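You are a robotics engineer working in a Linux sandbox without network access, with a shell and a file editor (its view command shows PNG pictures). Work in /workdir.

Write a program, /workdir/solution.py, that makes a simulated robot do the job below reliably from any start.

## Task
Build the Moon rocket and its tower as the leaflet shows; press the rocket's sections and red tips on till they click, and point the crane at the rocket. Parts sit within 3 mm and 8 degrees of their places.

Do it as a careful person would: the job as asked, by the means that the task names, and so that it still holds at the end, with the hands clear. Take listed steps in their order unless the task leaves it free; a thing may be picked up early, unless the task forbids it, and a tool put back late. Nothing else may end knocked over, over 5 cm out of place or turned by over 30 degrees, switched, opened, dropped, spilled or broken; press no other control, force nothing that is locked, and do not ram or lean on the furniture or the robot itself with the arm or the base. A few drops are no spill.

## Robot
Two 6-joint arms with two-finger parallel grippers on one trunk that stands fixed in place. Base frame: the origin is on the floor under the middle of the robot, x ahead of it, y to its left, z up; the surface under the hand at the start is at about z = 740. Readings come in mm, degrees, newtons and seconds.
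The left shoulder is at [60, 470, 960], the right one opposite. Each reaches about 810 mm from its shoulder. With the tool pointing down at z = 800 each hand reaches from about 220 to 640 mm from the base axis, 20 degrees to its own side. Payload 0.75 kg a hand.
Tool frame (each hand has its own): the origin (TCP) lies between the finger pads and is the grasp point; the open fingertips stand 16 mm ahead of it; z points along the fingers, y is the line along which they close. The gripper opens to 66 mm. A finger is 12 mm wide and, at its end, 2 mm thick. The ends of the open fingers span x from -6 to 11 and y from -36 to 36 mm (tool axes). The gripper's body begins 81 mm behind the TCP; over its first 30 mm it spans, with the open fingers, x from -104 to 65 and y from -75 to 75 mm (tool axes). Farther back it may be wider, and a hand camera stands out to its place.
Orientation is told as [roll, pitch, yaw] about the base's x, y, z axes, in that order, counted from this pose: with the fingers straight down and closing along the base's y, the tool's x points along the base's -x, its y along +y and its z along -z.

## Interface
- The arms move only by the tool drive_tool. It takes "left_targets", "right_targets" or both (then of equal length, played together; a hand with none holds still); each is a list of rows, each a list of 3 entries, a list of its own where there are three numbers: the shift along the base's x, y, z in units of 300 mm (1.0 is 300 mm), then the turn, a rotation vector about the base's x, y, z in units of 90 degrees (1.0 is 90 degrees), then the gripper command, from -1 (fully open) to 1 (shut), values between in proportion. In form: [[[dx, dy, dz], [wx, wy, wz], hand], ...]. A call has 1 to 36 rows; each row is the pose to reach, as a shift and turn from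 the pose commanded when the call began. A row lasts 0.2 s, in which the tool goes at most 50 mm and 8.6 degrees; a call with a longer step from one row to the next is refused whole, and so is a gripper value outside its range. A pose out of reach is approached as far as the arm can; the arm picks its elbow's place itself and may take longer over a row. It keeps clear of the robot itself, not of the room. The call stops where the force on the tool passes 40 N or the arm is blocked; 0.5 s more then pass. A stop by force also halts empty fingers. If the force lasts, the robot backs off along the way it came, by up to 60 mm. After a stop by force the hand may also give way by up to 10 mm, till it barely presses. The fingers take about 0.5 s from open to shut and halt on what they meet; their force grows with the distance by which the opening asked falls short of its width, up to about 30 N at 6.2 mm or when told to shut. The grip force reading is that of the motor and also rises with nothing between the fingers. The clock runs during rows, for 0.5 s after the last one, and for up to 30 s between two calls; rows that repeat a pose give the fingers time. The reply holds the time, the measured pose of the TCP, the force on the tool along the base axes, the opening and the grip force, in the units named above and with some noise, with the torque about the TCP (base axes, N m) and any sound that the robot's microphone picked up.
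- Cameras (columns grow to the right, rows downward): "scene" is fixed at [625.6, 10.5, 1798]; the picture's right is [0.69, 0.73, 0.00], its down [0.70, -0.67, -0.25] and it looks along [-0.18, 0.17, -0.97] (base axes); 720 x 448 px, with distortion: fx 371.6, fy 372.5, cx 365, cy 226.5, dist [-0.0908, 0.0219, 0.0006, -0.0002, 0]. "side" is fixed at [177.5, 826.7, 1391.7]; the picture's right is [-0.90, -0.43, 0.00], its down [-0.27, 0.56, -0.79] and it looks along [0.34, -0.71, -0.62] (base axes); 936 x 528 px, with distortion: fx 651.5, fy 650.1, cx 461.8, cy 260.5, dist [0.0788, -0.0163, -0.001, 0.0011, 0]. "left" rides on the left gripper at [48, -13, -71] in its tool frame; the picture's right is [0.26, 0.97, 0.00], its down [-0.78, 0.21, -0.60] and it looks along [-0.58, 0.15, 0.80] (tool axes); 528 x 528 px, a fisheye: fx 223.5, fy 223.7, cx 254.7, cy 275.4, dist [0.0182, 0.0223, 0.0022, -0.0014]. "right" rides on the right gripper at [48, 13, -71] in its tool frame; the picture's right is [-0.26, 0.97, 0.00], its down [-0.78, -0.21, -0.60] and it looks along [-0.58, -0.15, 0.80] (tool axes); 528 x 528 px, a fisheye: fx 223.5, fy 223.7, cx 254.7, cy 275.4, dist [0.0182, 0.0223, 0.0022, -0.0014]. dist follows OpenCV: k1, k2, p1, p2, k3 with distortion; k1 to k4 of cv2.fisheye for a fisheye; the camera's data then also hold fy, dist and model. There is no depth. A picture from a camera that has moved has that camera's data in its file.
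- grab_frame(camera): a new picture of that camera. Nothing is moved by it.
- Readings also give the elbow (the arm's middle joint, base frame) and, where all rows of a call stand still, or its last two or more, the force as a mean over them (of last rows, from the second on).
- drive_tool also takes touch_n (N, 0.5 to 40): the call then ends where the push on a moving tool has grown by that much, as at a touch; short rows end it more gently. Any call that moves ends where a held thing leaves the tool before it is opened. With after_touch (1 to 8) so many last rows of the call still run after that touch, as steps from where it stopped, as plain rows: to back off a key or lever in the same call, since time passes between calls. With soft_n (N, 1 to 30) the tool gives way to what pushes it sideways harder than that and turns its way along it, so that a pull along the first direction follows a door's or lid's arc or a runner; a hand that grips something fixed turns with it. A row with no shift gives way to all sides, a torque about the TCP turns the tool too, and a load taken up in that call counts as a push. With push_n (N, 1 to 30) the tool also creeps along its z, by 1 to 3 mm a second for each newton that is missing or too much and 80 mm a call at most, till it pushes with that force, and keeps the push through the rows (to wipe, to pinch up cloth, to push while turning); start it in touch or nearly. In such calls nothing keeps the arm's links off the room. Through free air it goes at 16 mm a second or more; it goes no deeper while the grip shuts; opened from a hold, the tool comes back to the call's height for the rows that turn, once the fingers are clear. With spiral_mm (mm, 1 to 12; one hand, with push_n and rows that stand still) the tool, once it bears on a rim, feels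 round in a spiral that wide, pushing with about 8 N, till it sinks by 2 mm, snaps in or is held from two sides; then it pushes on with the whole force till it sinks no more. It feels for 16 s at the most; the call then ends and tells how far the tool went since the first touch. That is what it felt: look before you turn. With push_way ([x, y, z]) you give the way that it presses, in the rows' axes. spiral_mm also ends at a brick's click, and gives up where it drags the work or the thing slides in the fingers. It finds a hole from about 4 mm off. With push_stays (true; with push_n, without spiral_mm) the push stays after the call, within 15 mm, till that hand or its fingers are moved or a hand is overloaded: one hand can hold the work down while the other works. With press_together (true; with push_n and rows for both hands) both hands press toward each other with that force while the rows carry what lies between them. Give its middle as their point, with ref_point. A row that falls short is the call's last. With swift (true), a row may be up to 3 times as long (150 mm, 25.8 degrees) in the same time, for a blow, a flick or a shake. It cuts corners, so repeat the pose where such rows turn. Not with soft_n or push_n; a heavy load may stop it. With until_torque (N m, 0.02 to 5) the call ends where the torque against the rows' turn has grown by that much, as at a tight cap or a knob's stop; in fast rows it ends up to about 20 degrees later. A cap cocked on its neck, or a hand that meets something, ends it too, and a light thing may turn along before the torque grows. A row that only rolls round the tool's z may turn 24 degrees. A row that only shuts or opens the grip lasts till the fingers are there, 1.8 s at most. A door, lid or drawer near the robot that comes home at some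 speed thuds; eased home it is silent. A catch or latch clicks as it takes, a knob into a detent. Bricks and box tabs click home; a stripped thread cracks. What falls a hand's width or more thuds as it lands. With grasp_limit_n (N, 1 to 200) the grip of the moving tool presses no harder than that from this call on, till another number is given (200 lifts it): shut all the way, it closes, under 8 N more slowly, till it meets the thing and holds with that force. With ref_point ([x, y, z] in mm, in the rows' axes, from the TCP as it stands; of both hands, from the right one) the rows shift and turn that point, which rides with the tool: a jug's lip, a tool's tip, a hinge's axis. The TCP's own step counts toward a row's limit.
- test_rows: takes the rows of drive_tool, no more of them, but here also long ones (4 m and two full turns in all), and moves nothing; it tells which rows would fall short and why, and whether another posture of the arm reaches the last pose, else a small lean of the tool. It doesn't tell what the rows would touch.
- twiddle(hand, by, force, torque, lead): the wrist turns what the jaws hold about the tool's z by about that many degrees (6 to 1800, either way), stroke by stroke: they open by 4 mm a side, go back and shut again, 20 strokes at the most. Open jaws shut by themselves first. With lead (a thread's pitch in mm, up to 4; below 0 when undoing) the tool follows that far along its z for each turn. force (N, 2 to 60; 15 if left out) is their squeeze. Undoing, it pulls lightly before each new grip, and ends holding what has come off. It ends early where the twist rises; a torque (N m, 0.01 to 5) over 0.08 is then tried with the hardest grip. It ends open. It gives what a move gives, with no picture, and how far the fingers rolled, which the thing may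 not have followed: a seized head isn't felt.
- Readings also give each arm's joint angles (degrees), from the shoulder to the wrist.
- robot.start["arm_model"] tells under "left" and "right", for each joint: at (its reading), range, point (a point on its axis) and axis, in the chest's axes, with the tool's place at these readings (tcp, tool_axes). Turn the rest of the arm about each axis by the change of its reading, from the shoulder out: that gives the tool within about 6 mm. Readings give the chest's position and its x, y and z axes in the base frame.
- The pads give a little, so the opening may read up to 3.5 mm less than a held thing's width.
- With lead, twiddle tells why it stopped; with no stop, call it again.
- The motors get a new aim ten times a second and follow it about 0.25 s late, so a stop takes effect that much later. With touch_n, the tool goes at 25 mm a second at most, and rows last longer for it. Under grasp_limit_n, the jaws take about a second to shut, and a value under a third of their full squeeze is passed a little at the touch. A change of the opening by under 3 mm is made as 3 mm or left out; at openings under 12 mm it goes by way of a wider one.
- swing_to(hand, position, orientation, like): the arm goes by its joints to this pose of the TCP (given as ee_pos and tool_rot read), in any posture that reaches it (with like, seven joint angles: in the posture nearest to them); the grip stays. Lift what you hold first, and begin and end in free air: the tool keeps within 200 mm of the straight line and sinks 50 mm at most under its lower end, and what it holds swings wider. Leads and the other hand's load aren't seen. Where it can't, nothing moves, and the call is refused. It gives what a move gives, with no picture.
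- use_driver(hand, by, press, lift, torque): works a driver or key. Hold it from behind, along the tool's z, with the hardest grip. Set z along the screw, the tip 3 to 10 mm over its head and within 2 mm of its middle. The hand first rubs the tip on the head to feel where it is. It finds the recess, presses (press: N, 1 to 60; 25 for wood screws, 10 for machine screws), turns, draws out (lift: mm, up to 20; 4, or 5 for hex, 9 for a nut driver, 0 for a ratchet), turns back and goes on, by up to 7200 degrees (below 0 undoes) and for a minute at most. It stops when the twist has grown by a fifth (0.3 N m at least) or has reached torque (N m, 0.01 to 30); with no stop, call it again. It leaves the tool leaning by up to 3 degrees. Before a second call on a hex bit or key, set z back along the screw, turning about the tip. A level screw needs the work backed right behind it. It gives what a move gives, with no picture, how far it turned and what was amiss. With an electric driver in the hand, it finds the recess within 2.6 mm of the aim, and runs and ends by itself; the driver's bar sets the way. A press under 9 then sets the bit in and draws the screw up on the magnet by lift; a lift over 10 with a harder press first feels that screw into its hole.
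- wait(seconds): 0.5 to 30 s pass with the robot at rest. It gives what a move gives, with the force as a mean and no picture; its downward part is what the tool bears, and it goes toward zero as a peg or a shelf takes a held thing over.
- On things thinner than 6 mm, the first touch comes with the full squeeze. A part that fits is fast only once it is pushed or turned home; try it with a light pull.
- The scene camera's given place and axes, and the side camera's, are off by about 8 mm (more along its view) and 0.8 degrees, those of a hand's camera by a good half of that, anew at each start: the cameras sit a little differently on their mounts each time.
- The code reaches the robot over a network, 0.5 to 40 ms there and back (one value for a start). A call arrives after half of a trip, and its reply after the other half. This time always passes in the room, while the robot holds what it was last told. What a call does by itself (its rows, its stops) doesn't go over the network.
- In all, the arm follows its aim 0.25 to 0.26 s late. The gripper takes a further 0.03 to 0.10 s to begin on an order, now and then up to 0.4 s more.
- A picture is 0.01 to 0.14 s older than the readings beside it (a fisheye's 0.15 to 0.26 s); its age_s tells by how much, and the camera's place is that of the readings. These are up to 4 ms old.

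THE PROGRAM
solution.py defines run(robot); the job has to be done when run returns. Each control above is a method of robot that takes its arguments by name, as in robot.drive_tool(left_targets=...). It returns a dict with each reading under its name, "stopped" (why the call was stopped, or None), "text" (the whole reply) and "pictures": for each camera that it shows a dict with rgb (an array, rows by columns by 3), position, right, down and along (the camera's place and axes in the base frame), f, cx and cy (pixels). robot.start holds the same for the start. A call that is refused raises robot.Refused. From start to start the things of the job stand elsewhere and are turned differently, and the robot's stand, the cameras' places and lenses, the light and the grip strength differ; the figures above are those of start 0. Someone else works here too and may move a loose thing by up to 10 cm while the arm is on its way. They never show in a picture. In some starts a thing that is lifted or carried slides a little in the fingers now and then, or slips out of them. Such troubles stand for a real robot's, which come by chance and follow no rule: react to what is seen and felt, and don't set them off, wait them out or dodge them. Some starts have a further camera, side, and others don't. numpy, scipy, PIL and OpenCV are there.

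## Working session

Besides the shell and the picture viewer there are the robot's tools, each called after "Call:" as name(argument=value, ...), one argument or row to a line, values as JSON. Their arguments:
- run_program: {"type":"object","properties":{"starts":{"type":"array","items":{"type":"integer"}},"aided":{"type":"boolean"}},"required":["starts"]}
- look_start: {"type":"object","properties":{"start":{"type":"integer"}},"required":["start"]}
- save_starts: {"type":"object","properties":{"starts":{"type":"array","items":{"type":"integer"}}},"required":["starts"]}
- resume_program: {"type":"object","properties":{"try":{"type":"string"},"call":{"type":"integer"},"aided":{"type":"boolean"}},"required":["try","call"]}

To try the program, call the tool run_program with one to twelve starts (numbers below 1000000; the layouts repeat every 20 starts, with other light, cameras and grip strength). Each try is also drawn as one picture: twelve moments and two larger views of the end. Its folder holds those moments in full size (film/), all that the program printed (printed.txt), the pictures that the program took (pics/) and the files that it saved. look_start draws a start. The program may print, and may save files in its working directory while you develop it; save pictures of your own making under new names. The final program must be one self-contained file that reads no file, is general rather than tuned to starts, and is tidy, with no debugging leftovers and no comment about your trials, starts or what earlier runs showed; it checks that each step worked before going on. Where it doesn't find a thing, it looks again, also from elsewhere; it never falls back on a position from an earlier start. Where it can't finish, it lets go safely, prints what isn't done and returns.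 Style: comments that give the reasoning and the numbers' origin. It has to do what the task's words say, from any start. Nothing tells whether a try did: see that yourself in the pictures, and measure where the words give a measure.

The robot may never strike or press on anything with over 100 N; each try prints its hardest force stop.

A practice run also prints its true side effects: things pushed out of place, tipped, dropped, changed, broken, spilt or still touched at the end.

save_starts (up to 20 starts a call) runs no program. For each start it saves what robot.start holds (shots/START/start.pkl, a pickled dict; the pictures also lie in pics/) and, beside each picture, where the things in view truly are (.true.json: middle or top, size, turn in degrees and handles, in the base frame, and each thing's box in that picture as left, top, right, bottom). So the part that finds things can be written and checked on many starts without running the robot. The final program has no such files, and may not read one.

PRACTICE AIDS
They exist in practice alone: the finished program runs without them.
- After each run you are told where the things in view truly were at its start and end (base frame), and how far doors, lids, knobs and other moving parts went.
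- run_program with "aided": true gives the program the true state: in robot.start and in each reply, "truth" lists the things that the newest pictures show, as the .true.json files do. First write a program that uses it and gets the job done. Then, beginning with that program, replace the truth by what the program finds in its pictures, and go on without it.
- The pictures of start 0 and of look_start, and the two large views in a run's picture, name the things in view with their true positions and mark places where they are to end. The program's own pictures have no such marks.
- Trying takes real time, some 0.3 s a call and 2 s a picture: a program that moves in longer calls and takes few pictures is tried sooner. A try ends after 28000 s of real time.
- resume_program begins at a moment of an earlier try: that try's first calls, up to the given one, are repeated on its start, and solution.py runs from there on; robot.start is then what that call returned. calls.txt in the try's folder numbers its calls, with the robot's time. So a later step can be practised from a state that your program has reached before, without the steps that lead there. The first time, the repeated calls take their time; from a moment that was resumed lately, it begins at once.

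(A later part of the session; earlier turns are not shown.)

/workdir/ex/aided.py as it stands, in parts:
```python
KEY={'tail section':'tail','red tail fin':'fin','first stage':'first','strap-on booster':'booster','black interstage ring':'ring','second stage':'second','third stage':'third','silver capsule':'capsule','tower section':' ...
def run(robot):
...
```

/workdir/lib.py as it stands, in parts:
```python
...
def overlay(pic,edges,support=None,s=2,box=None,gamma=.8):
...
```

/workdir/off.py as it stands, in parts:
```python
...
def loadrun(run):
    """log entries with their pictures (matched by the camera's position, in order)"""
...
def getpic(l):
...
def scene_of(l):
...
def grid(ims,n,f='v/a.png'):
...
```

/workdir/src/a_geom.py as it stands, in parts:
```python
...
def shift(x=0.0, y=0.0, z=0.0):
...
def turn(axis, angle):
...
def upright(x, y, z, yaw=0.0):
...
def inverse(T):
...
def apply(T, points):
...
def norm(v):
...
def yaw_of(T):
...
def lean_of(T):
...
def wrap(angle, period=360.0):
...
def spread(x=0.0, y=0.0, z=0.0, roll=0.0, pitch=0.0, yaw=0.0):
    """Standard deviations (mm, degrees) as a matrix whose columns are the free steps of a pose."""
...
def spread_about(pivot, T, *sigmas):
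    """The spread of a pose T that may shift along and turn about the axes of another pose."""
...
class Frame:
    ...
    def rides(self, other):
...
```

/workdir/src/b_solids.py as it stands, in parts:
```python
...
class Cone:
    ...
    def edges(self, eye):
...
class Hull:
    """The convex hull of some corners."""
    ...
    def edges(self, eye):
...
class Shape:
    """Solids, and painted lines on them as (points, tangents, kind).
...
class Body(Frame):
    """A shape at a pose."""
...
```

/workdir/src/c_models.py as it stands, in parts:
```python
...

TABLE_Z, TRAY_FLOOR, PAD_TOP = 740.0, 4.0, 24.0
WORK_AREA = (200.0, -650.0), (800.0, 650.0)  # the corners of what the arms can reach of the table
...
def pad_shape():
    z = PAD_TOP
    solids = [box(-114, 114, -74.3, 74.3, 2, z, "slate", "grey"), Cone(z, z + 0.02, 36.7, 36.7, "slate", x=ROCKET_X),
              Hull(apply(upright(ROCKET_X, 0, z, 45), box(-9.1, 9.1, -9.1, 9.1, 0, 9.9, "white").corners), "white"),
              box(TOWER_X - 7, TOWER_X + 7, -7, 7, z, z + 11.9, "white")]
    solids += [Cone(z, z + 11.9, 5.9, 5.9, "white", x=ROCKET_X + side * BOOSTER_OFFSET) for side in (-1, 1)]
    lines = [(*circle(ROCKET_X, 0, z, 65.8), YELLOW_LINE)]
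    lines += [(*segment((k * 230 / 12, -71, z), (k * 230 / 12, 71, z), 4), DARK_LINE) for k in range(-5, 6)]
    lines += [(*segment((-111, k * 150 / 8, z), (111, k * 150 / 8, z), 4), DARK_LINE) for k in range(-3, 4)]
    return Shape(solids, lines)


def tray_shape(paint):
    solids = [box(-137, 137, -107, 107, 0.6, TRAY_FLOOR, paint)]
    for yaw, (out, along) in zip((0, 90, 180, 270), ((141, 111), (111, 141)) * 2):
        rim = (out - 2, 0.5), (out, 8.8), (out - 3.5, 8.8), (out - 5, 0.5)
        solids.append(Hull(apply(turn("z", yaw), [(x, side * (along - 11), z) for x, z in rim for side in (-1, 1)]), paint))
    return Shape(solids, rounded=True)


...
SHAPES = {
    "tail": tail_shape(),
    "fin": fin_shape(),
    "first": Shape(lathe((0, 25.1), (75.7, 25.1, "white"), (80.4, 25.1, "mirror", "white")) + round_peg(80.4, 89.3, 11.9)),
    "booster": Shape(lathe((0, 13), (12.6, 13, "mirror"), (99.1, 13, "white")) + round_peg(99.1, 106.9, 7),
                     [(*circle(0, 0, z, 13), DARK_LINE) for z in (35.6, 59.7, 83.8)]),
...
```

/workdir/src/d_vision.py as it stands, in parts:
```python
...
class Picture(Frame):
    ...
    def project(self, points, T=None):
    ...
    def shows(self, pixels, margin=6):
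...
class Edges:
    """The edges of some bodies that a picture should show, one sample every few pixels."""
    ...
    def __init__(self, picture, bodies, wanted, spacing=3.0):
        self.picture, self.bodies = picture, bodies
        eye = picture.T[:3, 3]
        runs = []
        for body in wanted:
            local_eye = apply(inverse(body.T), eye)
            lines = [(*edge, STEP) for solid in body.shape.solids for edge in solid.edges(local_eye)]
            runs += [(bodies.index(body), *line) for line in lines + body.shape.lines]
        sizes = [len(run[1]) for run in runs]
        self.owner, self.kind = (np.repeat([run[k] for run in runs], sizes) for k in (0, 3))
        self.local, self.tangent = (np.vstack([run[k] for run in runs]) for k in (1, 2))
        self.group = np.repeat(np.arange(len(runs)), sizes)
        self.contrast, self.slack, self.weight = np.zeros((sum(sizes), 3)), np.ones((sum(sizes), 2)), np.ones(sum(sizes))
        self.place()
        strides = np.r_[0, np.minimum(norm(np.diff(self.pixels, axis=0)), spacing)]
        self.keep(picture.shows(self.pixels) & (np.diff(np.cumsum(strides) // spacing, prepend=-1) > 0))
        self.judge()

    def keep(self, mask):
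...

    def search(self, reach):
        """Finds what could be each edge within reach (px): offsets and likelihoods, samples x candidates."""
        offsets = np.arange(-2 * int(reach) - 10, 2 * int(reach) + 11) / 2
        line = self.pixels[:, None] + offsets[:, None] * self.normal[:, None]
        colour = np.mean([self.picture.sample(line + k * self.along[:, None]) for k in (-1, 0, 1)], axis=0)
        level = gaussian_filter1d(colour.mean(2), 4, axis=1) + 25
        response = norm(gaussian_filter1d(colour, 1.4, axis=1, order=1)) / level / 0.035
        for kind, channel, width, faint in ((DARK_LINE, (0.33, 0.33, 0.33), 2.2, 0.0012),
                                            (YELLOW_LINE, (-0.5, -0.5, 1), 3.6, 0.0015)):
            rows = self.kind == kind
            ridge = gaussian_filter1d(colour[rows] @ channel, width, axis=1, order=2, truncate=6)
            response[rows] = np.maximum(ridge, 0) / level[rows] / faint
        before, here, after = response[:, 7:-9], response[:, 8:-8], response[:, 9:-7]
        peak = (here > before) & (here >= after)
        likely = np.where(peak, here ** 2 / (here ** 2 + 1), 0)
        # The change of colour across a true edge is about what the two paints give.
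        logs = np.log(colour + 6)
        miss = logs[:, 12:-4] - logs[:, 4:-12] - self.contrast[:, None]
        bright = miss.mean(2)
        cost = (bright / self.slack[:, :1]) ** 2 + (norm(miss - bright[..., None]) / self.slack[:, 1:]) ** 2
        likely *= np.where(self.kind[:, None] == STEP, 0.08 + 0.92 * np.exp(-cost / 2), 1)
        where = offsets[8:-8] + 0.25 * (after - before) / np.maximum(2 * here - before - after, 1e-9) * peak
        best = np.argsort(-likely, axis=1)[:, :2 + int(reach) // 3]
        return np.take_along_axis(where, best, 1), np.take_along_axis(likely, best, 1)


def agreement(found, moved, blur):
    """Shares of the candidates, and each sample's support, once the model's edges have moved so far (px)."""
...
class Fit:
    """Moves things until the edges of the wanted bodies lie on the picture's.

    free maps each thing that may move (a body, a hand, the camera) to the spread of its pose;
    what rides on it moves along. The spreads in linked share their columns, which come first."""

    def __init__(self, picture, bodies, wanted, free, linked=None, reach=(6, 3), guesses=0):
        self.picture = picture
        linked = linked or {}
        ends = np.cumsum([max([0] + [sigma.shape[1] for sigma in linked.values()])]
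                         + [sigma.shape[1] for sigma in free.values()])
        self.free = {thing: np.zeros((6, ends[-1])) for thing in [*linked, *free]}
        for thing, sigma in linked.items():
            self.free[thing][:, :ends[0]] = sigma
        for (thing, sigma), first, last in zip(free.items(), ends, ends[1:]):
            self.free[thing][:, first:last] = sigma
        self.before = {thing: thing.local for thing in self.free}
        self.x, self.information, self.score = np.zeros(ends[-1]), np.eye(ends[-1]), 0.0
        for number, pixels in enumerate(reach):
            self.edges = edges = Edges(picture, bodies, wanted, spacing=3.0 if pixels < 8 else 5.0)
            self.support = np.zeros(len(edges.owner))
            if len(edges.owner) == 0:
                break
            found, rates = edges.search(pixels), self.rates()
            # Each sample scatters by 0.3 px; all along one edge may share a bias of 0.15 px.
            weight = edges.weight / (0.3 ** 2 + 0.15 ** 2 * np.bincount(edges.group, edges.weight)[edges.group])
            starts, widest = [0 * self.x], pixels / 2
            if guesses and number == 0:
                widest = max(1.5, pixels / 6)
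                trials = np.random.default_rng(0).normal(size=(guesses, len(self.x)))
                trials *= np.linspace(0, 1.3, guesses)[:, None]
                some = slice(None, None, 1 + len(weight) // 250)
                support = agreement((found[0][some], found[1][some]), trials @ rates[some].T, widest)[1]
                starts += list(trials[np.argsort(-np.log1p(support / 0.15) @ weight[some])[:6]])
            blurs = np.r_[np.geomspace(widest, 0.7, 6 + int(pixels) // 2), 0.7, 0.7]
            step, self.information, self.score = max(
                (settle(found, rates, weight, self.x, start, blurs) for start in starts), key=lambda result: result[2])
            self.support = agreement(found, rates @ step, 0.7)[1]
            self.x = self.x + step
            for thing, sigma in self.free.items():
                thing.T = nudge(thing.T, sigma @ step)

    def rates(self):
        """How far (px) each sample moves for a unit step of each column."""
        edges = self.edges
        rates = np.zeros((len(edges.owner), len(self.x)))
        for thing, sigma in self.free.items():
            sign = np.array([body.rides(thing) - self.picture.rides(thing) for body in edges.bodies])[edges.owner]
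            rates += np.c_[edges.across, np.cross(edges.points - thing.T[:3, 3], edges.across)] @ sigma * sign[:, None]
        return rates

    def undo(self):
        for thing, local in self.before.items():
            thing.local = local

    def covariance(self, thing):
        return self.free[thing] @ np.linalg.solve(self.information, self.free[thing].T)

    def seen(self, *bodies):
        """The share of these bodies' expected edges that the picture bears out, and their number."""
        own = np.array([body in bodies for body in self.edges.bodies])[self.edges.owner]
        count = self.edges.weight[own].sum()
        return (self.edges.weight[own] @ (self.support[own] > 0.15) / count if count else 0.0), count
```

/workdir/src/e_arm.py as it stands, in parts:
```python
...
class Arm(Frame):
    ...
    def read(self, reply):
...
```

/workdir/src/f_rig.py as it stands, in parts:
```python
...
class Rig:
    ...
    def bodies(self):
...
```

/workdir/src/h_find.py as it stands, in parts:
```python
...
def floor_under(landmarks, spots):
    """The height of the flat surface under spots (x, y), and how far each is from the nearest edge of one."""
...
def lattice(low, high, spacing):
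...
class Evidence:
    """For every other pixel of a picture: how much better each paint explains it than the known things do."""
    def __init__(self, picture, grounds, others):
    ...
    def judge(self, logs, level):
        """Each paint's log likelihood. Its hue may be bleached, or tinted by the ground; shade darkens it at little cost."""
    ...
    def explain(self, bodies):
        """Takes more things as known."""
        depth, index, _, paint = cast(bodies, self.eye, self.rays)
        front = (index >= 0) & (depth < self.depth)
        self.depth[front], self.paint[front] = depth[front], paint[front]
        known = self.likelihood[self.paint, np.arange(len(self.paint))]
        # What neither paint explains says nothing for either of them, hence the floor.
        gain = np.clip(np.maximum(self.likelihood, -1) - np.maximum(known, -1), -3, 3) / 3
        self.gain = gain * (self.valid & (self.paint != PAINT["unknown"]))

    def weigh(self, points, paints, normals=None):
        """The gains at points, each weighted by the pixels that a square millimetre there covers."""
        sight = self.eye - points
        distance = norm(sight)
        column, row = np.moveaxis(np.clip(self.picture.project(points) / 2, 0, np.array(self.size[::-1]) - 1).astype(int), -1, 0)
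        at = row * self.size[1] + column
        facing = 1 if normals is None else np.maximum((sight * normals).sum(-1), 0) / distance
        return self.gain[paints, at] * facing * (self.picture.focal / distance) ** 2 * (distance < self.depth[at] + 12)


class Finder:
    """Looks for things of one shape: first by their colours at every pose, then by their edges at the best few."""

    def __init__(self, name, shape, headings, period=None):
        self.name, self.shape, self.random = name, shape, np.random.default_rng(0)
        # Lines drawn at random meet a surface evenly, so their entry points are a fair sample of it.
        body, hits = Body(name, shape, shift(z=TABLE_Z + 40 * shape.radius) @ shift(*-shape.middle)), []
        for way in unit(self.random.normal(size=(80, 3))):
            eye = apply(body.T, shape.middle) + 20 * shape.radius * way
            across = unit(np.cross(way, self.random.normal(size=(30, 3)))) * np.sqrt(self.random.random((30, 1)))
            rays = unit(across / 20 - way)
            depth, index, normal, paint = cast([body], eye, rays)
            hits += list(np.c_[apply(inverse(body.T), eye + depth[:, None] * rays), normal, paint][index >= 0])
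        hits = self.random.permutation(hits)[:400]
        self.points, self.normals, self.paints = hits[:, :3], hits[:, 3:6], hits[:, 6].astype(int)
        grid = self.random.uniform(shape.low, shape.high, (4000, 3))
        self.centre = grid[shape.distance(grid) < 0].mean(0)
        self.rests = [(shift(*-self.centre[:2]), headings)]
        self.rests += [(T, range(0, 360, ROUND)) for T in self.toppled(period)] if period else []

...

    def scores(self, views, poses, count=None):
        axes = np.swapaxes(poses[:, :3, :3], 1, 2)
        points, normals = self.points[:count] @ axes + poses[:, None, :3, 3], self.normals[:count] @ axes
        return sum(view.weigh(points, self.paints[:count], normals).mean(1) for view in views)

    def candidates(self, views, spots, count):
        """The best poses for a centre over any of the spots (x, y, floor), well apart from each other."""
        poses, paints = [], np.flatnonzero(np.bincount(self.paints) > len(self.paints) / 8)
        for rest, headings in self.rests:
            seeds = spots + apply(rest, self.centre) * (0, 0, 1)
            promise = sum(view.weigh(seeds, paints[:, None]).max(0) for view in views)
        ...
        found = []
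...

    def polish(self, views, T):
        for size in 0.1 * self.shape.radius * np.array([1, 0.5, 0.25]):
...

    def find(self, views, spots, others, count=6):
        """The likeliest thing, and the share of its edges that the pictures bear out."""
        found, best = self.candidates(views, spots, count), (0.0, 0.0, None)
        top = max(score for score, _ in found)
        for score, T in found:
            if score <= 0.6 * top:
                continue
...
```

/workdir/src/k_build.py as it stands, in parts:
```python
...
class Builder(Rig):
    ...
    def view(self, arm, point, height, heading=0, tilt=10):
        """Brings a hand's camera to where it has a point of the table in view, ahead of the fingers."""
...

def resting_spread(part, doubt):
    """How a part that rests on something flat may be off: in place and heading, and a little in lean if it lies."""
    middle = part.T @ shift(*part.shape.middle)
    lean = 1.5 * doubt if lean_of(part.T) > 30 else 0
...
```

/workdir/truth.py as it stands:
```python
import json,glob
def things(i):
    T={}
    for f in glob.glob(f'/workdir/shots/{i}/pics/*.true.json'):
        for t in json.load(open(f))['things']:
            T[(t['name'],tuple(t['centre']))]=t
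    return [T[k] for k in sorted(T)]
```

View /workdir/v/a.png

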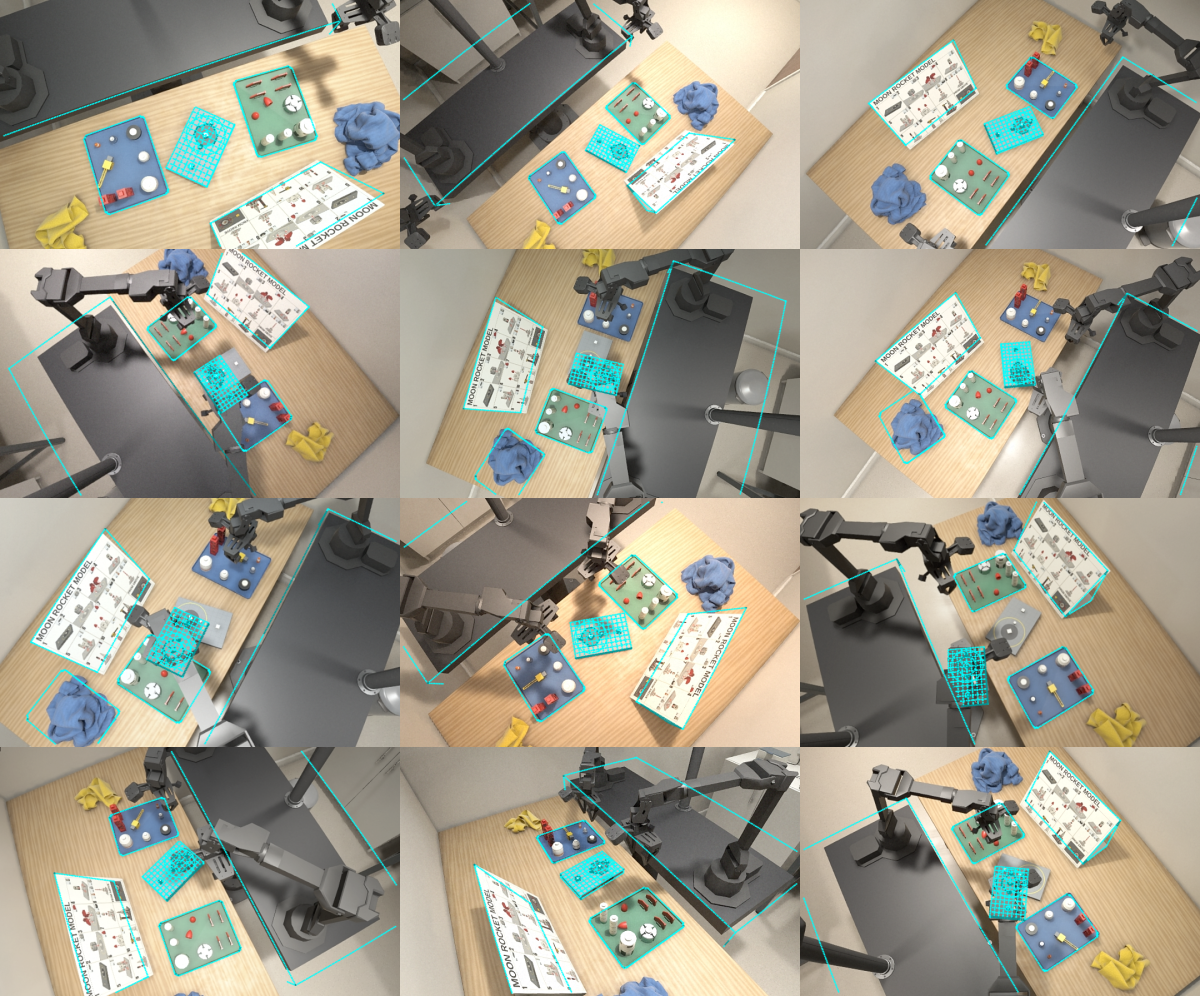

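```bash
cd /workdir; export OMP_NUM_THREADS=1; python - <<'EOF'
s=open('src/h_find.py').read()
a=s.index('    def candidates(self'); b=s.index('    def polish(')
s=s[:a]+'''    def candidates(self, views, spots):
        """Scores and poses for a centre over any of the spots (x, y, floor): a few at each of the three best places."""
        poses, paints = [], np.flatnonzero(np.bincount(self.paints) > len(self.paints) / 8)
        for rest, headings in self.rests:
            seeds = spots + apply(rest, self.centre) * (0, 0, 1)
            promise = sum(view.weigh(seeds, paints[:, None]).max(0) for view in views)
            turned = np.array([turn("z", angle) @ rest for angle in headings])
            poses += [shift(*spot) @ turned for spot in spots[np.argsort(-promise)[:800]]]
        poses = np.concatenate(poses)
        poses = poses[np.argsort(-self.scores(views, poses, 50))]
        found = []
        for _ in range(3):
            centres = poses[:, :2, :3] @ self.centre + poses[:, :2, 3]
            here = norm(centres - centres[:1]) < 0.8 * self.shape.radius
            rivals, poses = poses[here][:200], poses[~here]
            rivals = rivals[np.argsort(-self.scores(views, rivals))]
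            for _ in range(4):
                if len(rivals):
                    found.append(self.polish(views, rivals[0]))
                    moved = norm(np.c_[self.points[:20], np.ones(20)] @ np.swapaxes(rivals - rivals[0], 1, 2)).mean(1)
                    rivals = rivals[moved > 0.25 * self.shape.radius]
        return found

'''+s[b:]
s=s.replace("def find(self, views, spots, others, count=6):","def find(self, views, spots, others):").replace("self.candidates(views, spots, count)","self.candidates(views, spots)").replace("score <= 0.6 * top","score <= 0.4 * top")
open('src/h_find.py','w').write(s)
EOF
python tscene.py | cut -d'|' -f1 | cut -c30- | head -8
cat > tparts.py <<'EOF'
from off import *
from truth import things
KEY={'tail section':'tail','red tail fin':'fin','first stage':'first','strap-on booster':'booster','black interstage ring':'ring','second stage':'second','third stage':'third','silver capsule':'capsule','tower section':'tower','yellow crane':'crane'}
FI={n:Finder(n,k.shape,range(0,k.period,15),k.period) for n,k in KINDS.items()}
print({n:[round(lean_of(r)) for r,_ in f.rests] for n,f in FI.items()})
ORDER='first second tail tower tower booster booster ring third crane tip tip fin fin fin fin capsule escape'.split()
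ims=[]
for run in sys.argv[1:]:
    L=loadrun(run); i=int(run.split('start')[1])%20; TT=things(i); t=time.time()
    G=scene_of(L[7])[0][:3]; V=[]
    for l in L[:8]:
        p=getpic(l); p.fingers=scene_of(l)[1]
        Fit(p,G+p.fingers,G,{p:spread(3,3,3,.6,.6,.6)},None,(9,3),200); V.append(Evidence(p,G,[]))
    s=lattice(*WORK_AREA,4); h,m=floor_under(G[1:],s); spots=np.c_[s,h][h>741]; B=[]; out=[]
    for n in ORDER:
        b,sh=FI[n].find(V,spots,G+B)
        if b is None: out+=[n+' NONE']; continue
        B.append(b); [v.explain([b]) for v in V]
        tr=[x for x in TT if KEY.get(x['name'])==n]; c=apply(b.T,b.shape.middle)
        e=min(tr,key=lambda x:norm(c-x['centre'])) if tr else None
        out+=['%s %.2f l%.0f'%(n,sh,lean_of(b.T))+(' e%.0f'%norm((c-e['centre'])[:2])+('/%.0f'%wrap(yaw_of(b.T)-e['yaw'],KINDS[n].period) if KINDS[n].period>15 else '') if e else '')]
    print(run,'%.0fs'%(time.time()-t),' | '.join(out))
    for v in (V[2],V[6]): ims.append(cv2.resize(overlay(v.picture,Edges(v.picture,G+B+v.picture.fingers,B),None,2,(70,0,470,330)),(400,330),interpolation=cv2.INTER_AREA))
grid(ims[0::2]+ims[1::2],len(ims)//2)
EOF
python tparts.py 012_start0 012_start2 012_start5
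```

```text
 green [388. 342.] -7 0.44 blue [ 393. -216.] 0 0.83 pad [423.  46.] 136 0.86 
 green [504. 386.] -1 0.87 blue [ 514. -165.] -6 0.88 pad [549. 150.] 18 0.73 
1 green [425. 238.] 2 0.87 blue [ 426. -319.] 0 0.82 pad [399. -51.] -120 0.78 
 green [385. 344.] 3 0.85 blue [ 407. -215.] -3 0.42 pad [393.  -5.] 156 0.33 
 green [404. 225.] -2 0.49 blue [ 397. -331.] -1 0.78 pad [413. -65.] -90 0.39 
9 green [539. 269.] 0 0.86 blue [ 578. -286.] 0 0.75 pad [492.   2.] 127 0.7 
 green [432. 315.] -1 0.49 blue [ 435. -234.] 0 0.79 pad [425.  81.] -158 0.28 
 green [440. 225.] 0 0.63 blue [ 446. -311.] -6 0.3 pad [477. -34.] 58 0.46 
{'tail': [0, 90, 180], 'fin': [0, 144, 180, 90, 90, 90], 'first': [0, 90, 180], 'booster': [0, 90, 180], 'tip': [0, 102], 'ring': [0, 90, 180], 'second': [0, 90, 180], 'third': [0, 90, 180], 'capsule': [0, 90, 118, 180], 'escape': [0, 96], 'tower': [0, 90, 180], 'crane': [0, 180, 90, 90, 90]}
012_start0 80s first 0.61 l177 e1 | second 0.67 l0 e4 | tail 0.27 l81 e546/-20 | tower 0.72 l0 e4/1 | tower 0.76 l0 e5/-1 | booster 0.87 l0 e5 | booster 0.87 l0 e6 | ring 0.39 l166 e563 | third 0.43 l81 e2 | crane 0.92 l0 e3/1 | tip 0.94 l0 | tip 0.96 l0 | fin 0.87 l0 e4/-0 | fin 0.85 l0 e6/-1 | fin 0.80 l0 e4/-1 | fin 0.49 l0 e11/-179 | capsule 0.85 l0 e2 | escape 0.66 l0
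012_start2 76s first 0.72 l178 e2 | second 0.51 l0 e3 | tail 0.47 l85 e7/-35 | tower 0.79 l0 e3/1 | tower 0.55 l176 e6/5 | booster 0.91 l0 e4 | booster 0.88 l0 e4 | ring 0.94 l0 e3 | third 0.86 l0 e2 | crane 0.64 l0 e4/-1 | tip 0.94 l0 | tip 0.77 l105 | fin 0.88 l0 e2/0 | fin 0.87 l0 e3/0 | fin 0.86 l0 e1/0 | fin 0.82 l0 e1/1 | capsule 0.82 l0 e3 | escape 0.60 l0
012_start5 79s first 0.62 l177 e3 | second 0.77 l0 e2 | tail 0.46 l83 e4/-17 | tower 0.81 l0 e3/0 | tower 0.76 l0 e4/0 | booster 0.91 l0 e3 | booster 0.88 l0 e4 | ring 0.91 l0 e2 | third 0.88 l0 e2 | crane 0.82 l0 e2/1 | tip 0.95 l0 | tip 0.95 l0 | fin 0.80 l0 e1/-1 | fin 0.82 l0 e1/-0 | fin 0.76 l0 e2/1 | fin 0.71 l0 e1/1 | capsule 0.80 l0 e2 | escape 0.73 l0
```

View /workdir/v/a.png

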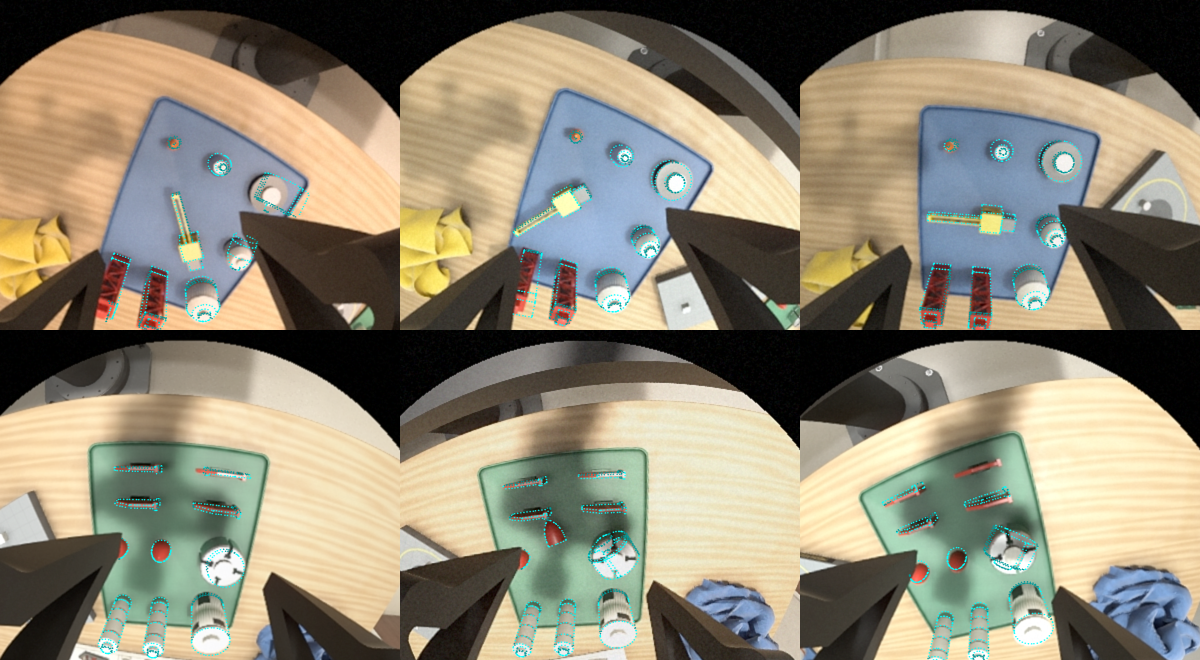

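```bash
cd /workdir; export OMP_NUM_THREADS=1; python - <<'EOF'
s=open('src/h_find.py').read()
a=s.index('    def weigh(self'); b=s.index('class Finder')
s=s[:a]+'''    def weigh(self, points, paints, normals=None):
        """The gains at points, and the pixels that a square millimetre there covers (none where it is hidden)."""
        sight = self.eye - points
        distance = norm(sight)
        column, row = np.moveaxis(np.clip(self.picture.project(points) / 2, 0, np.array(self.size[::-1]) - 1).astype(int), -1, 0)
        at = row * self.size[1] + column
        facing = 1 if normals is None else np.maximum((sight * normals).sum(-1), 0) / distance
        return self.gain[paints, at], facing * (self.picture.focal / distance) ** 2 * (distance < self.depth[at] + 12) * self.valid[at]


'''+s[b:]
s=s.replace('''        gain = np.clip(np.maximum(self.likelihood, -1) - np.maximum(known, -1), -3, 3) / 3
        self.gain = gain * (self.valid & (self.paint != PAINT["unknown"]))
''','''        self.gain = np.clip(np.maximum(self.likelihood, -1) - np.maximum(known, -1), -3, 3) / 3
        self.valid &= self.paint != PAINT["unknown"]
''')
a=s.index('    def scores(self')
s=s[:a]+'''    def weigh(self, views, poses, count=None):
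        """Gains and weights: view x pose x surface point."""
        axes = np.swapaxes(poses[:, :3, :3], 1, 2)
        points, normals = self.points[:count] @ axes + poses[:, None, :3, 3], self.normals[:count] @ axes
        return np.swapaxes([view.weigh(points, self.paints[:count], normals) for view in views], 0, 1)

    def scores(self, views, poses, count=None):
        return np.concatenate([self.weigh(views, poses[first:first + 2000], count).prod(0).sum(0).mean(1)
                               for first in range(0, len(poses), 2000)])

    def candidates(self, views, spots, rests, headings):
        """Scores and poses for a centre over any of the spots (x, y, floor): a few turns at each of the best places."""
        poses, paints = [], np.flatnonzero(np.bincount(self.paints) > len(self.paints) / 8)
        for rest in rests:
            weighed = [view.weigh(spots + (0, 0, apply(rest, self.centre)[2]), paints[:, None]) for view in views]
            promise = sum(gain.max(0) * weight for gain, weight in weighed)
            turned = np.array([turn("z", angle) @ rest for angle in headings])
            poses += [shift(*spot) @ turned for spot in spots[np.argsort(-promise)[:800 // len(rests)]]]
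        poses = np.concatenate(poses)
        poses, found = poses[np.argsort(-self.scores(views, poses, 50))], []
        for _ in range(3):
            centres = poses[:, :2, :3] @ self.centre + poses[:, :2, 3]
            here = norm(centres - centres[:1]) < 0.8 * self.shape.radius
            rivals, poses = poses[here][:400], poses[~here]
            rivals = rivals[np.argsort(-self.scores(views, rivals))] if len(rivals) else rivals
            for _ in range(4):
                if len(rivals):
                    found.append(self.polish(views, rivals[0]))
                    cos = ((rivals[:, :3, :3] * rivals[0, :3, :3]).sum((1, 2)) - 1) / 2
                    rivals = rivals[cos < np.cos(np.radians(20))]
        return found

    def polish(self, views, T):
        for size in 0.1 * self.shape.radius * np.array([1, 0.5, 0.25]):
            middle = shift(*apply(T, self.centre))
            steps = self.random.normal(size=(40, 3)) * (size, size, 40 * size / self.shape.radius) * (np.arange(40) > 0)[:, None]
            poses = np.array([middle @ upright(x, y, 0, yaw) @ inverse(middle) @ T for x, y, yaw in steps])
            scores = self.scores(views, poses)
            T = poses[scores.argmax()]
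        return scores.max(), T

    def verify(self, views, T, others):
        """Fits a candidate to the three clearest views of it; returns it, and the share of its edges borne out."""
        body, clearness = Body(self.name, self.shape, T), self.weigh(views, T[None])[1].sum((1, 2))
        pictures = [views[k].picture for k in np.argsort(clearness)[-3:]]
        for doubt, reach, guesses in ((0.05 * self.shape.radius + 1, 8, 150), (0.5, 3, 0)):
            seen = np.array([Fit(picture, others + picture.fingers + [body], [body], {body: resting_spread(body, doubt)},
                                 reach=(reach,), guesses=guesses).seen(body) for picture in pictures])
        return body, seen.prod(1).sum() / (seen[:, 1].sum() + 10)

    def choose(self, views, found, others):
        top, best = max(score for score, _ in found), (0.0, None, 0.0)
        for score, T in sorted(found, key=lambda candidate: -candidate[0]):
            if score > 0.4 * top and best[0] < 0.9 + 0.5 * score / top:
                body, share = self.verify(views, T, others)
                best = max(best, (share + 0.5 * score / top, body, share), key=lambda result: result[0])
        return best[1:]

    def find(self, views, spots, others):
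        """The likeliest thing (or None), and the share of its edges borne out. Most things stand, so that comes first."""
        best = self.choose(views, self.candidates(views, spots, [shift(*-self.centre[:2])], self.headings), others)
        if best[1] < 0.72 and self.rests:
            toppled = self.choose(views, self.candidates(views, spots, self.rests, range(0, 360, ROUND)), others)
            if toppled[1] > best[1] + 0.1:
                return toppled
        return best


def resting_spread(part, doubt):
    """How a part that rests on something flat may be off: in place and heading, and a little in lean if it lies."""
    middle = part.T @ shift(*part.shape.middle)
    lean = 1.5 * doubt if lean_of(part.T) > 30 else 0
    return spread_about(shift(*middle[:3, 3]), part.T, doubt, doubt, 0.1 * lean, lean, lean, doubt * min(80 / part.shape.radius, 2.5))
'''
s=s.replace('''        self.rests = [(shift(*-self.centre[:2]), headings)]
        self.rests += [(T, range(0, 360, ROUND)) for T in self.toppled(period)] if period else []''','''        self.headings, self.rests = headings, list(self.toppled(period)) if period else []''')
open('src/h_find.py','w').write(s)
s=open('src/k_build.py').read(); s=s[:s.index('\n\ndef resting_spread')]; open('src/k_build.py','w').write(s)
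EOF
python tscene.py | cut -d'|' -f1 | cut -c30- | head -4; (python tparts.py 012_start0 > v/o1.txt & python tparts.py 012_start2 012_start5 | tail -2; wait; tail -1 v/o1.txt)
```

```text
green [391. 336.] -4 0.7 blue [ 393. -216.] 0 0.84 pad [423.  46.] 136 0.86 
 green [504. 385.] -1 0.87 blue [ 512. -167.] -8 0.75 pad [549. 150.] 18 0.73 
1 green [425. 238.] 2 0.85 blue [ 426. -320.] 1 0.81 pad [399. -51.] -120 0.78 
 green [385. 344.] 3 0.83 blue [ 400. -212.] -4 0.53 pad [ 283. -127.] 56 0.37 Traceback (most recent call last):
  File "/workdir/tparts.py", line 5, in <module>
    print({n:[round(lean_of(r)) for r,_ in f.rests] for n,f in FI.items()})
                                    ^^^
ValueError: too many values to unpack (expected 2)
Traceback (most recent call last):
  File "/workdir/tparts.py", line 5, in <module>
    print({n:[round(lean_of(r)) for r,_ in f.rests] for n,f in FI.items()})
                                    ^^^
ValueError: too many values to unpack (expected 2)
```

```bash
cd /workdir; export OMP_NUM_THREADS=1; sed -i '/^print({n/d' tparts.py; (python tparts.py 012_start0 > v/o1.txt & python tparts.py 012_start2 012_start5 | tail -2; wait; tail -1 v/o1.txt)
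```

```text
012_start2 18s first 0.75 l0 e5 | second 0.74 l0 e5 | tail 0.81 l0 e4/0 | tower 0.83 l0 e7/1 | tower 0.84 l0 e7/-0 | booster 0.93 l0 e3 | booster 0.89 l0 e4 | ring 0.92 l0 e3 | third 0.84 l0 e4 | crane 0.84 l0 e6/0 | tip 0.96 l0 | tip 0.71 l0 | fin 0.86 l0 e2/0 | fin 0.86 l0 e3/0 | fin 0.86 l0 e1/1 | fin 0.82 l0 e1/0 | capsule 0.82 l0 e4 | escape 0.65 l0
012_start5 19s first 0.75 l0 e4 | second 0.79 l0 e3 | tail 0.61 l0 e5/1 | tower 0.84 l0 e4/1 | tower 0.77 l0 e6/-0 | booster 0.88 l0 e2 | booster 0.87 l0 e7 | ring 0.92 l0 e1 | third 0.81 l0 e2 | crane 0.83 l0 e3/1 | tip 0.96 l0 | tip 0.95 l0 | fin 0.82 l0 e2/-1 | fin 0.86 l0 e2/-0 | fin 0.77 l0 e2/1 | fin 0.51 l0 e2/0 | capsule 0.79 l0 e2 | escape 0.76 l0
012_start0 19s first 0.80 l0 e4 | second 0.74 l0 e6 | tail 0.81 l0 e6/-1 | tower 0.82 l0 e5/0 | tower 0.76 l0 e5/-0 | booster 0.89 l0 e5 | booster 0.88 l0 e4 | ring 0.92 l0 e2 | third 0.86 l0 e3 | crane 0.91 l0 e5/0 | tip 0.95 l0 | tip 0.96 l0 | fin 0.89 l0 e4/-0 | fin 0.87 l0 e6/-1 | fin 0.83 l0 e4/-1 | fin 0.59 l0 e5/179 | capsule 0.85 l0 e2 | escape 0.63 l0
```

```bash
cd /workdir; export OMP_NUM_THREADS=1; python - <<'EOF'
s=open('src/d_vision.py').read()
s=s.replace('''        self.picture, self.bodies = picture, bodies
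        eye = picture.T[:3, 3]''','''        self.picture, self.bodies = picture, bodies + picture.fingers
        eye = picture.T[:3, 3]''').replace("runs += [(bodies.index(body), *line)","runs += [(self.bodies.index(body), *line)")
s=s.replace('''    def search(self, reach):''','''    def rates(self, free):
        """How far (px) each sample moves for a unit step of each column of the spreads of the free things."""
        rates = 0
        for thing, sigma in free.items():
            sign = np.array([body.rides(thing) - self.picture.rides(thing) for body in self.bodies])[self.owner]
            rates = rates + np.c_[self.across, np.cross(self.points - thing.T[:3, 3], self.across)] @ sigma * sign[:, None]
        return rates

    def precision(self):
        """Each sample scatters by 0.3 px, and all along one edge may share a bias of 0.15 px."""
        return self.weight / (0.3 ** 2 + 0.15 ** 2 * np.bincount(self.group, self.weight)[self.group])

    def search(self, reach):''')
s=s.replace('''until the edges of the wanted bodies lie on the picture's.''','''until the edges of the wanted bodies lie on those in some pictures.''')
s=s.replace('''    def __init__(self, picture, bodies, wanted, free, linked=None, reach=(6, 3), guesses=0):
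        self.picture = picture
''','''    def __init__(self, pictures, bodies, wanted, free, linked=None, reach=(6, 3), guesses=0):
''')
a=s.index("            self.edges = edges = Edges("); b=s.index("            starts, widest =")
s=s[:a]+'''            self.edges = [Edges(picture, bodies, wanted, spacing=3.0 if pixels < 8 else 5.0) for picture in pictures]
            self.edges = [edges for edges in self.edges if len(edges.owner)]
            if not self.edges:
                break
            found = np.concatenate([edges.search(pixels) for edges in self.edges], axis=1)
            rates = np.vstack([edges.rates(self.free) for edges in self.edges])
            weight = np.concatenate([edges.precision() for edges in self.edges])
'''+s[b:]
s=s.replace("agreement((found[0][some], found[1][some]),","agreement(found[:, some],")
a=s.index("    def rates(self):"); b=s.index("    def undo(self)")
s=s[:a]+s[b:]
a=s.index("    def covariance(self, thing)")
s=s[:a]+'''    def seen(self, *bodies):
        """The share of these bodies' expected edges that the pictures bear out, and their number."""
        weight = np.array([weight * (edges.bodies[owner] in bodies) for edges in self.edges
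                           for owner, weight in zip(edges.owner, edges.weight)])
        return (weight @ (self.support > 0.15) / weight.sum(), weight.sum()) if weight.any() else (0.0, 0.0)
'''
s=s.replace("self.x, self.information, self.score = np.zeros(ends[-1]), np.eye(ends[-1]), 0.0","self.x, self.information, self.support = np.zeros(ends[-1]), np.eye(ends[-1]), None").replace("step, self.information, self.score = max(","step, self.information, _ = max(")
s=s.replace('''        self.keep(picture.shows(self.pixels) & (np.diff(np.cumsum(strides) // spacing, prepend=-1) > 0))
        self.judge()''','''        self.keep(picture.shows(self.pixels) & (np.diff(np.cumsum(strides) // spacing, prepend=-1) > 0))
        self.judge()''')
open('src/d_vision.py','w').write(s)
s=open('src/h_find.py').read()
a=s.index('    def verify(self'); b=s.index('\n\ndef resting_spread')
s=s[:a]+'''    def verify(self, views, T, others):
        """Fits a candidate to the four clearest views of it; returns it, and the share of its edges borne out."""
        body, clearness = Body(self.name, self.shape, T), self.weigh(views, T[None])[1].sum((1, 2))
        share, count = Fit([views[k].picture for k in np.argsort(clearness)[-4:]], others + [body], [body],
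                           {body: resting_spread(body, 0.05 * self.shape.radius + 1.5)}, None, (9, 4, 3), 300).seen(body)
        return body, share * count / (count + 10)

    def find(self, views, spots, others):
        """The likeliest thing (or None), and the share of its edges borne out."""
        best, top = (0.0, None, 0.0), 1e-9
        # Most things stand, so that is tried first and gets the benefit of the doubt.
        for rests, headings, bonus in (([shift(*-self.centre[:2])], self.headings, 0.08), (self.rests, range(0, 360, ROUND), 0)):
            found = self.candidates(views, spots, rests, headings) if rests and best[2] < 0.8 else []
            for score, T in sorted(found, key=lambda candidate: -candidate[0]):
                top = max(top, score) if best[1] is None else top
                # The merit counts the colours' evidence and the edges'; a true thing shows 90 % of its edges at most.
                merit = bonus + 0.5 * np.log(max(score / top, 0.01))
                if merit + 0.9 > best[0]:
                    body, share = self.verify(views, T, others)
                    best = max(best, (merit + share, body, share), key=lambda result: result[0])
        return best[1:]
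'''+s[b:]
open('src/h_find.py','w').write(s)
s=open('tparts.py').read()
s=s.replace("Fit(p,G+p.fingers,G,","Fit([p],G,G,").replace("G+B+v.picture.fingers","G+B")
open('tparts.py','w').write(s)
EOF
(python tparts.py 012_start0 > v/o1.txt & python tparts.py 012_start2 012_start5 | tail -2; wait; tail -1 v/o1.txt); python tscene.py | cut -d'|' -f1 | cut -c30- | head -4
```

```text
012_start2 32s first 0.75 l178 e2 | second 0.72 l0 e4 | tail 0.79 l0 e3/-0 | tower 0.82 l0 e5/-0 | tower 0.79 l0 e7/1 | booster 0.87 l0 e3 | booster 0.81 l0 e4 | ring 0.84 l0 e3 | third 0.80 l0 e3 | crane 0.72 l0 e5/0 | tip 0.95 l0 | tip 0.77 l104 | fin 0.89 l0 e2/-0 | fin 0.83 l0 e3/0 | fin 0.83 l0 e1/0 | fin 0.67 l0 e1/1 | capsule 0.63 l0 e3 | escape 0.59 l0
012_start5 36s first 0.76 l179 e2 | second 0.77 l0 e2 | tail 0.62 l0 e2/1 | tower 0.77 l0 e4/-0 | tower 0.72 l0 e5/-1 | booster 0.82 l0 e2 | booster 0.78 l0 e2 | ring 0.82 l0 e2 | third 0.83 l0 e2 | crane 0.81 l0 e3/1 | tip 0.93 l0 | tip 0.81 l0 | fin 0.75 l0 e1/0 | fin 0.57 l0 e1/0 | fin 0.63 l0 e2/1 | fin 0.38 l0 e5/-1 | capsule 0.65 l0 e2 | escape 0.73 l0
012_start0 35s first 0.74 l0 e5 | second 0.58 l0 e6 | tail 0.80 l0 e5/-1 | tower 0.75 l0 e5/-1 | tower 0.68 l0 e6/1 | booster 0.87 l0 e4 | booster 0.86 l0 e4 | ring 0.85 l0 e2 | third 0.80 l0 e3 | crane 0.78 l0 e4/0 | tip 0.95 l0 | tip 0.95 l0 | fin 0.84 l0 e3/-0 | fin 0.67 l0 e4/-1 | fin 0.72 l0 e3/-1 | fin 0.51 l0 e5/179 | capsule 0.71 l0 e2 | escape 0.60 l0
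green [392. 334.] -3 0.82 blue [ 393. -216.] 0 0.86 pad [423.  46.] 136 0.86 
 green [504. 384.] 0 0.86 blue [ 514. -165.] -6 0.89 pad [549. 150.] 18 0.72 
2 green [424. 238.] 2 0.89 blue [ 426. -319.] 0 0.83 pad [399. -51.] -120 0.78 
 green [384. 343.] 3 0.84 blue [ 402. -212.] -1 0.42 pad [376. -33.] 167 0.33 
```

```bash
cd /workdir; export OMP_NUM_THREADS=1; sed -i 's/740.0, 4.0, 24.0/740.0, 4.0, 22.0/; s/box(-114, 114, -74.3, 74.3, 2, z/box(-114, 114, -74.3, 74.3, 0, z/' src/c_models.py; cat > t.py <<'EOF'
from off import *
from truth import things
print([(t['name'],t['size']) for t in things(2) if 'pad' in t['name'] or 'crane' in t['name']])
KEY={'tail section':'tail','red tail fin':'fin','first stage':'first','strap-on booster':'booster','black interstage ring':'ring','second stage':'second','third stage':'third','silver capsule':'capsule','tower section':'tower'}
def tray(paint,a,b,h,w,inn):
    solids=[box(-a+4,a-4,-b+4,b-4,.6,4,paint)]
    for yaw,(out,along) in zip((0,90,180,270),((a,b),(b,a))*2):
        rim=(out-inn,.5),(out,h),(out-w,h),(out-w-1.5,.5)
        solids.append(Hull(apply(turn('z',yaw),[(x,side*(along-11),z) for x,z in rim for side in(-1,1)]),paint))
    return Shape(solids,rounded=True)
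S=[]
for run in ('012_start0','012_start2','012_start5'):
    L=loadrun(run); B=scene_of(L[7])[0]; G=B[:3]; TT=things(int(run[-1]))
    t=[t for t in TT if 'pad' in t['name']][0]; G[0].T=upright(*t['centre'][:2],740,t['yaw'])
    P=[Body(KEY[t['name']],SHAPES[KEY[t['name']]],upright(*t['centre'][:2],744,t['yaw'])) for t in TT if t['name'] in KEY]
    pics=[]
    for l in L[:8]:
        p=getpic(l); p.fingers=scene_of(l)[1]; pics.append(p)
        Fit([p],G+P,G[:1]+P,{p:spread(4,4,4,.8,.8,.8)},None,(12,4,3),500)
    f=Fit(pics,G+P,G[:1]+P,{**{p:spread(3,3,3,.5,.5,.5) for p in pics},**{b:spread(.4,.4,0,0,0,.5) for b in P}},None,(4,3))
    print(run,f.seen(*P),f.seen(G[0])); S.append((pics,G,P))
def sc(x):
    r=[]
    for pics,G,P in S:
        for g in G[1:]: g.shape=tray(g.name,*x)
        f=Fit(pics,G+P,G[1:],{g:spread(3,3,0,0,0,1) for g in G[1:]},None,(5,3)); w=np.concatenate([e.weight for e in f.edges]); r.append(w@f.support/w.sum())
    return np.mean(r)
x=np.array([141,111,8.8,3.5,2.]); b=sc(x); print(x,b)
for st in (1,.5):
  for k in (0,1,2,4,0,1,2):
    for d in (st,-st):
        while True:
            y=x.copy(); y[k]+=d; s=sc(y)
            if s>b+.001: x,b=y,s
            else: break
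  print(x,b)
EOF
time python t.py
```

```text
[('launch pad', [230.0, 150.0, 36.0]), ('yellow crane', [109.0, 26.0, 30.0])]
012_start0 (np.float64(0.8780548826947803), np.float64(4396.650000000001)) (np.float64(0.7934867717282221), np.float64(4533.85))
012_start2 (np.float64(0.8786184750251985), np.float64(4266.300000000001)) (np.float64(0.8131344188828332), np.float64(5935.550000000001))
012_start5 (np.float64(0.8813537996980374), np.float64(4768.800000000001)) (np.float64(0.8156959626383298), np.float64(5909.8))
[141.  111.    8.8   3.5   2. ] 0.4132455406470969
[139.  110.    8.8   3.5   2. ] 0.49362592021353285
[140.  110.    7.8   3.5   1.5] 0.5200110655435468
real	0m41.998s
user	0m41.612s
sys	0m0.164s
```

```bash
cd /workdir; export OMP_NUM_THREADS=1; python - <<'EOF'
s=open('src/c_models.py').read()
s=s.replace("box(-137, 137, -107, 107, 0.6","box(-136, 136, -106, 106, 0.6").replace("((141, 111), (111, 141))","((140, 110), (110, 140))").replace("(out - 2, 0.5), (out, 8.8), (out - 3.5, 8.8)","(out - 1.5, 0.5), (out, 7.9), (out - 3.5, 7.9)")
open('src/c_models.py','w').write(s)
s=open('tparts.py').read()
s=s.replace('''        Fit([p],G,G,{p:spread(3,3,3,.6,.6,.6)},None,(9,3),200); V.append(Evidence(p,G,[]))
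''','''        Fit([p],G,G,{p:spread(3,3,3,.6,.6,.6)},None,(9,3),200); V.append(p)
    Fit(V,G,G,{**{p:spread(2,2,2,.4,.4,.4) for p in V},**{g:spread(3,3,0,0,0,1) for g in G[1:]}},None,(5,3,3)); V=[Evidence(p,G,[]) for p in V]
''')
open('tparts.py','w').write(s)
EOF
(python tparts.py 012_start0 > v/o1.txt & python tparts.py 012_start2 012_start5 | tail -2; wait; tail -1 v/o1.txt)
```

```text
012_start2 27s first 0.77 l0 e0 | second 0.73 l0 e3 | tail 0.81 l0 e0/0 | tower 0.84 l0 e3/1 | tower 0.78 l0 e4/1 | booster 0.94 l0 e0 | booster 0.89 l0 e1 | ring 0.91 l0 e3 | third 0.84 l0 e3 | crane 0.81 l0 e4/0 | tip 0.95 l0 | tip 0.79 l104 | fin 0.89 l0 e1/0 | fin 0.89 l0 e1/0 | fin 0.86 l0 e2/1 | fin 0.85 l0 e1/1 | capsule 0.78 l0 e3 | escape 0.61 l0
012_start5 33s first 0.68 l0 e1 | second 0.76 l0 e1 | tail 0.67 l0 e1/1 | tower 0.77 l0 e2/1 | tower 0.68 l0 e3/-1 | booster 0.82 l0 e1 | booster 0.77 l0 e2 | ring 0.90 l0 e1 | third 0.85 l0 e1 | crane 0.78 l0 e2/1 | tip 0.95 l0 | tip 0.84 l0 | fin 0.83 l0 e1/0 | fin 0.71 l0 e0/0 | fin 0.62 l0 e2/1 | fin 0.41 l0 e1/8 | capsule 0.66 l0 e2 | escape 0.66 l0
012_start0 35s first 0.74 l0 e3 | second 0.63 l0 e2 | tail 0.64 l0 e3/-0 | tower 0.72 l0 e1/-1 | tower 0.66 l0 e1/1 | booster 0.86 l0 e2 | booster 0.82 l0 e2 | ring 0.93 l0 e1 | third 0.86 l0 e2 | crane 0.85 l0 e1/-0 | tip 0.84 l0 | tip 0.89 l0 | fin 0.67 l0 e3/0 | fin 0.66 l0 e3/-0 | fin 0.52 l0 e6/-1 | fin 0.52 l0 e5/175 | capsule 0.86 l0 e1 | escape 0.55 l0
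```

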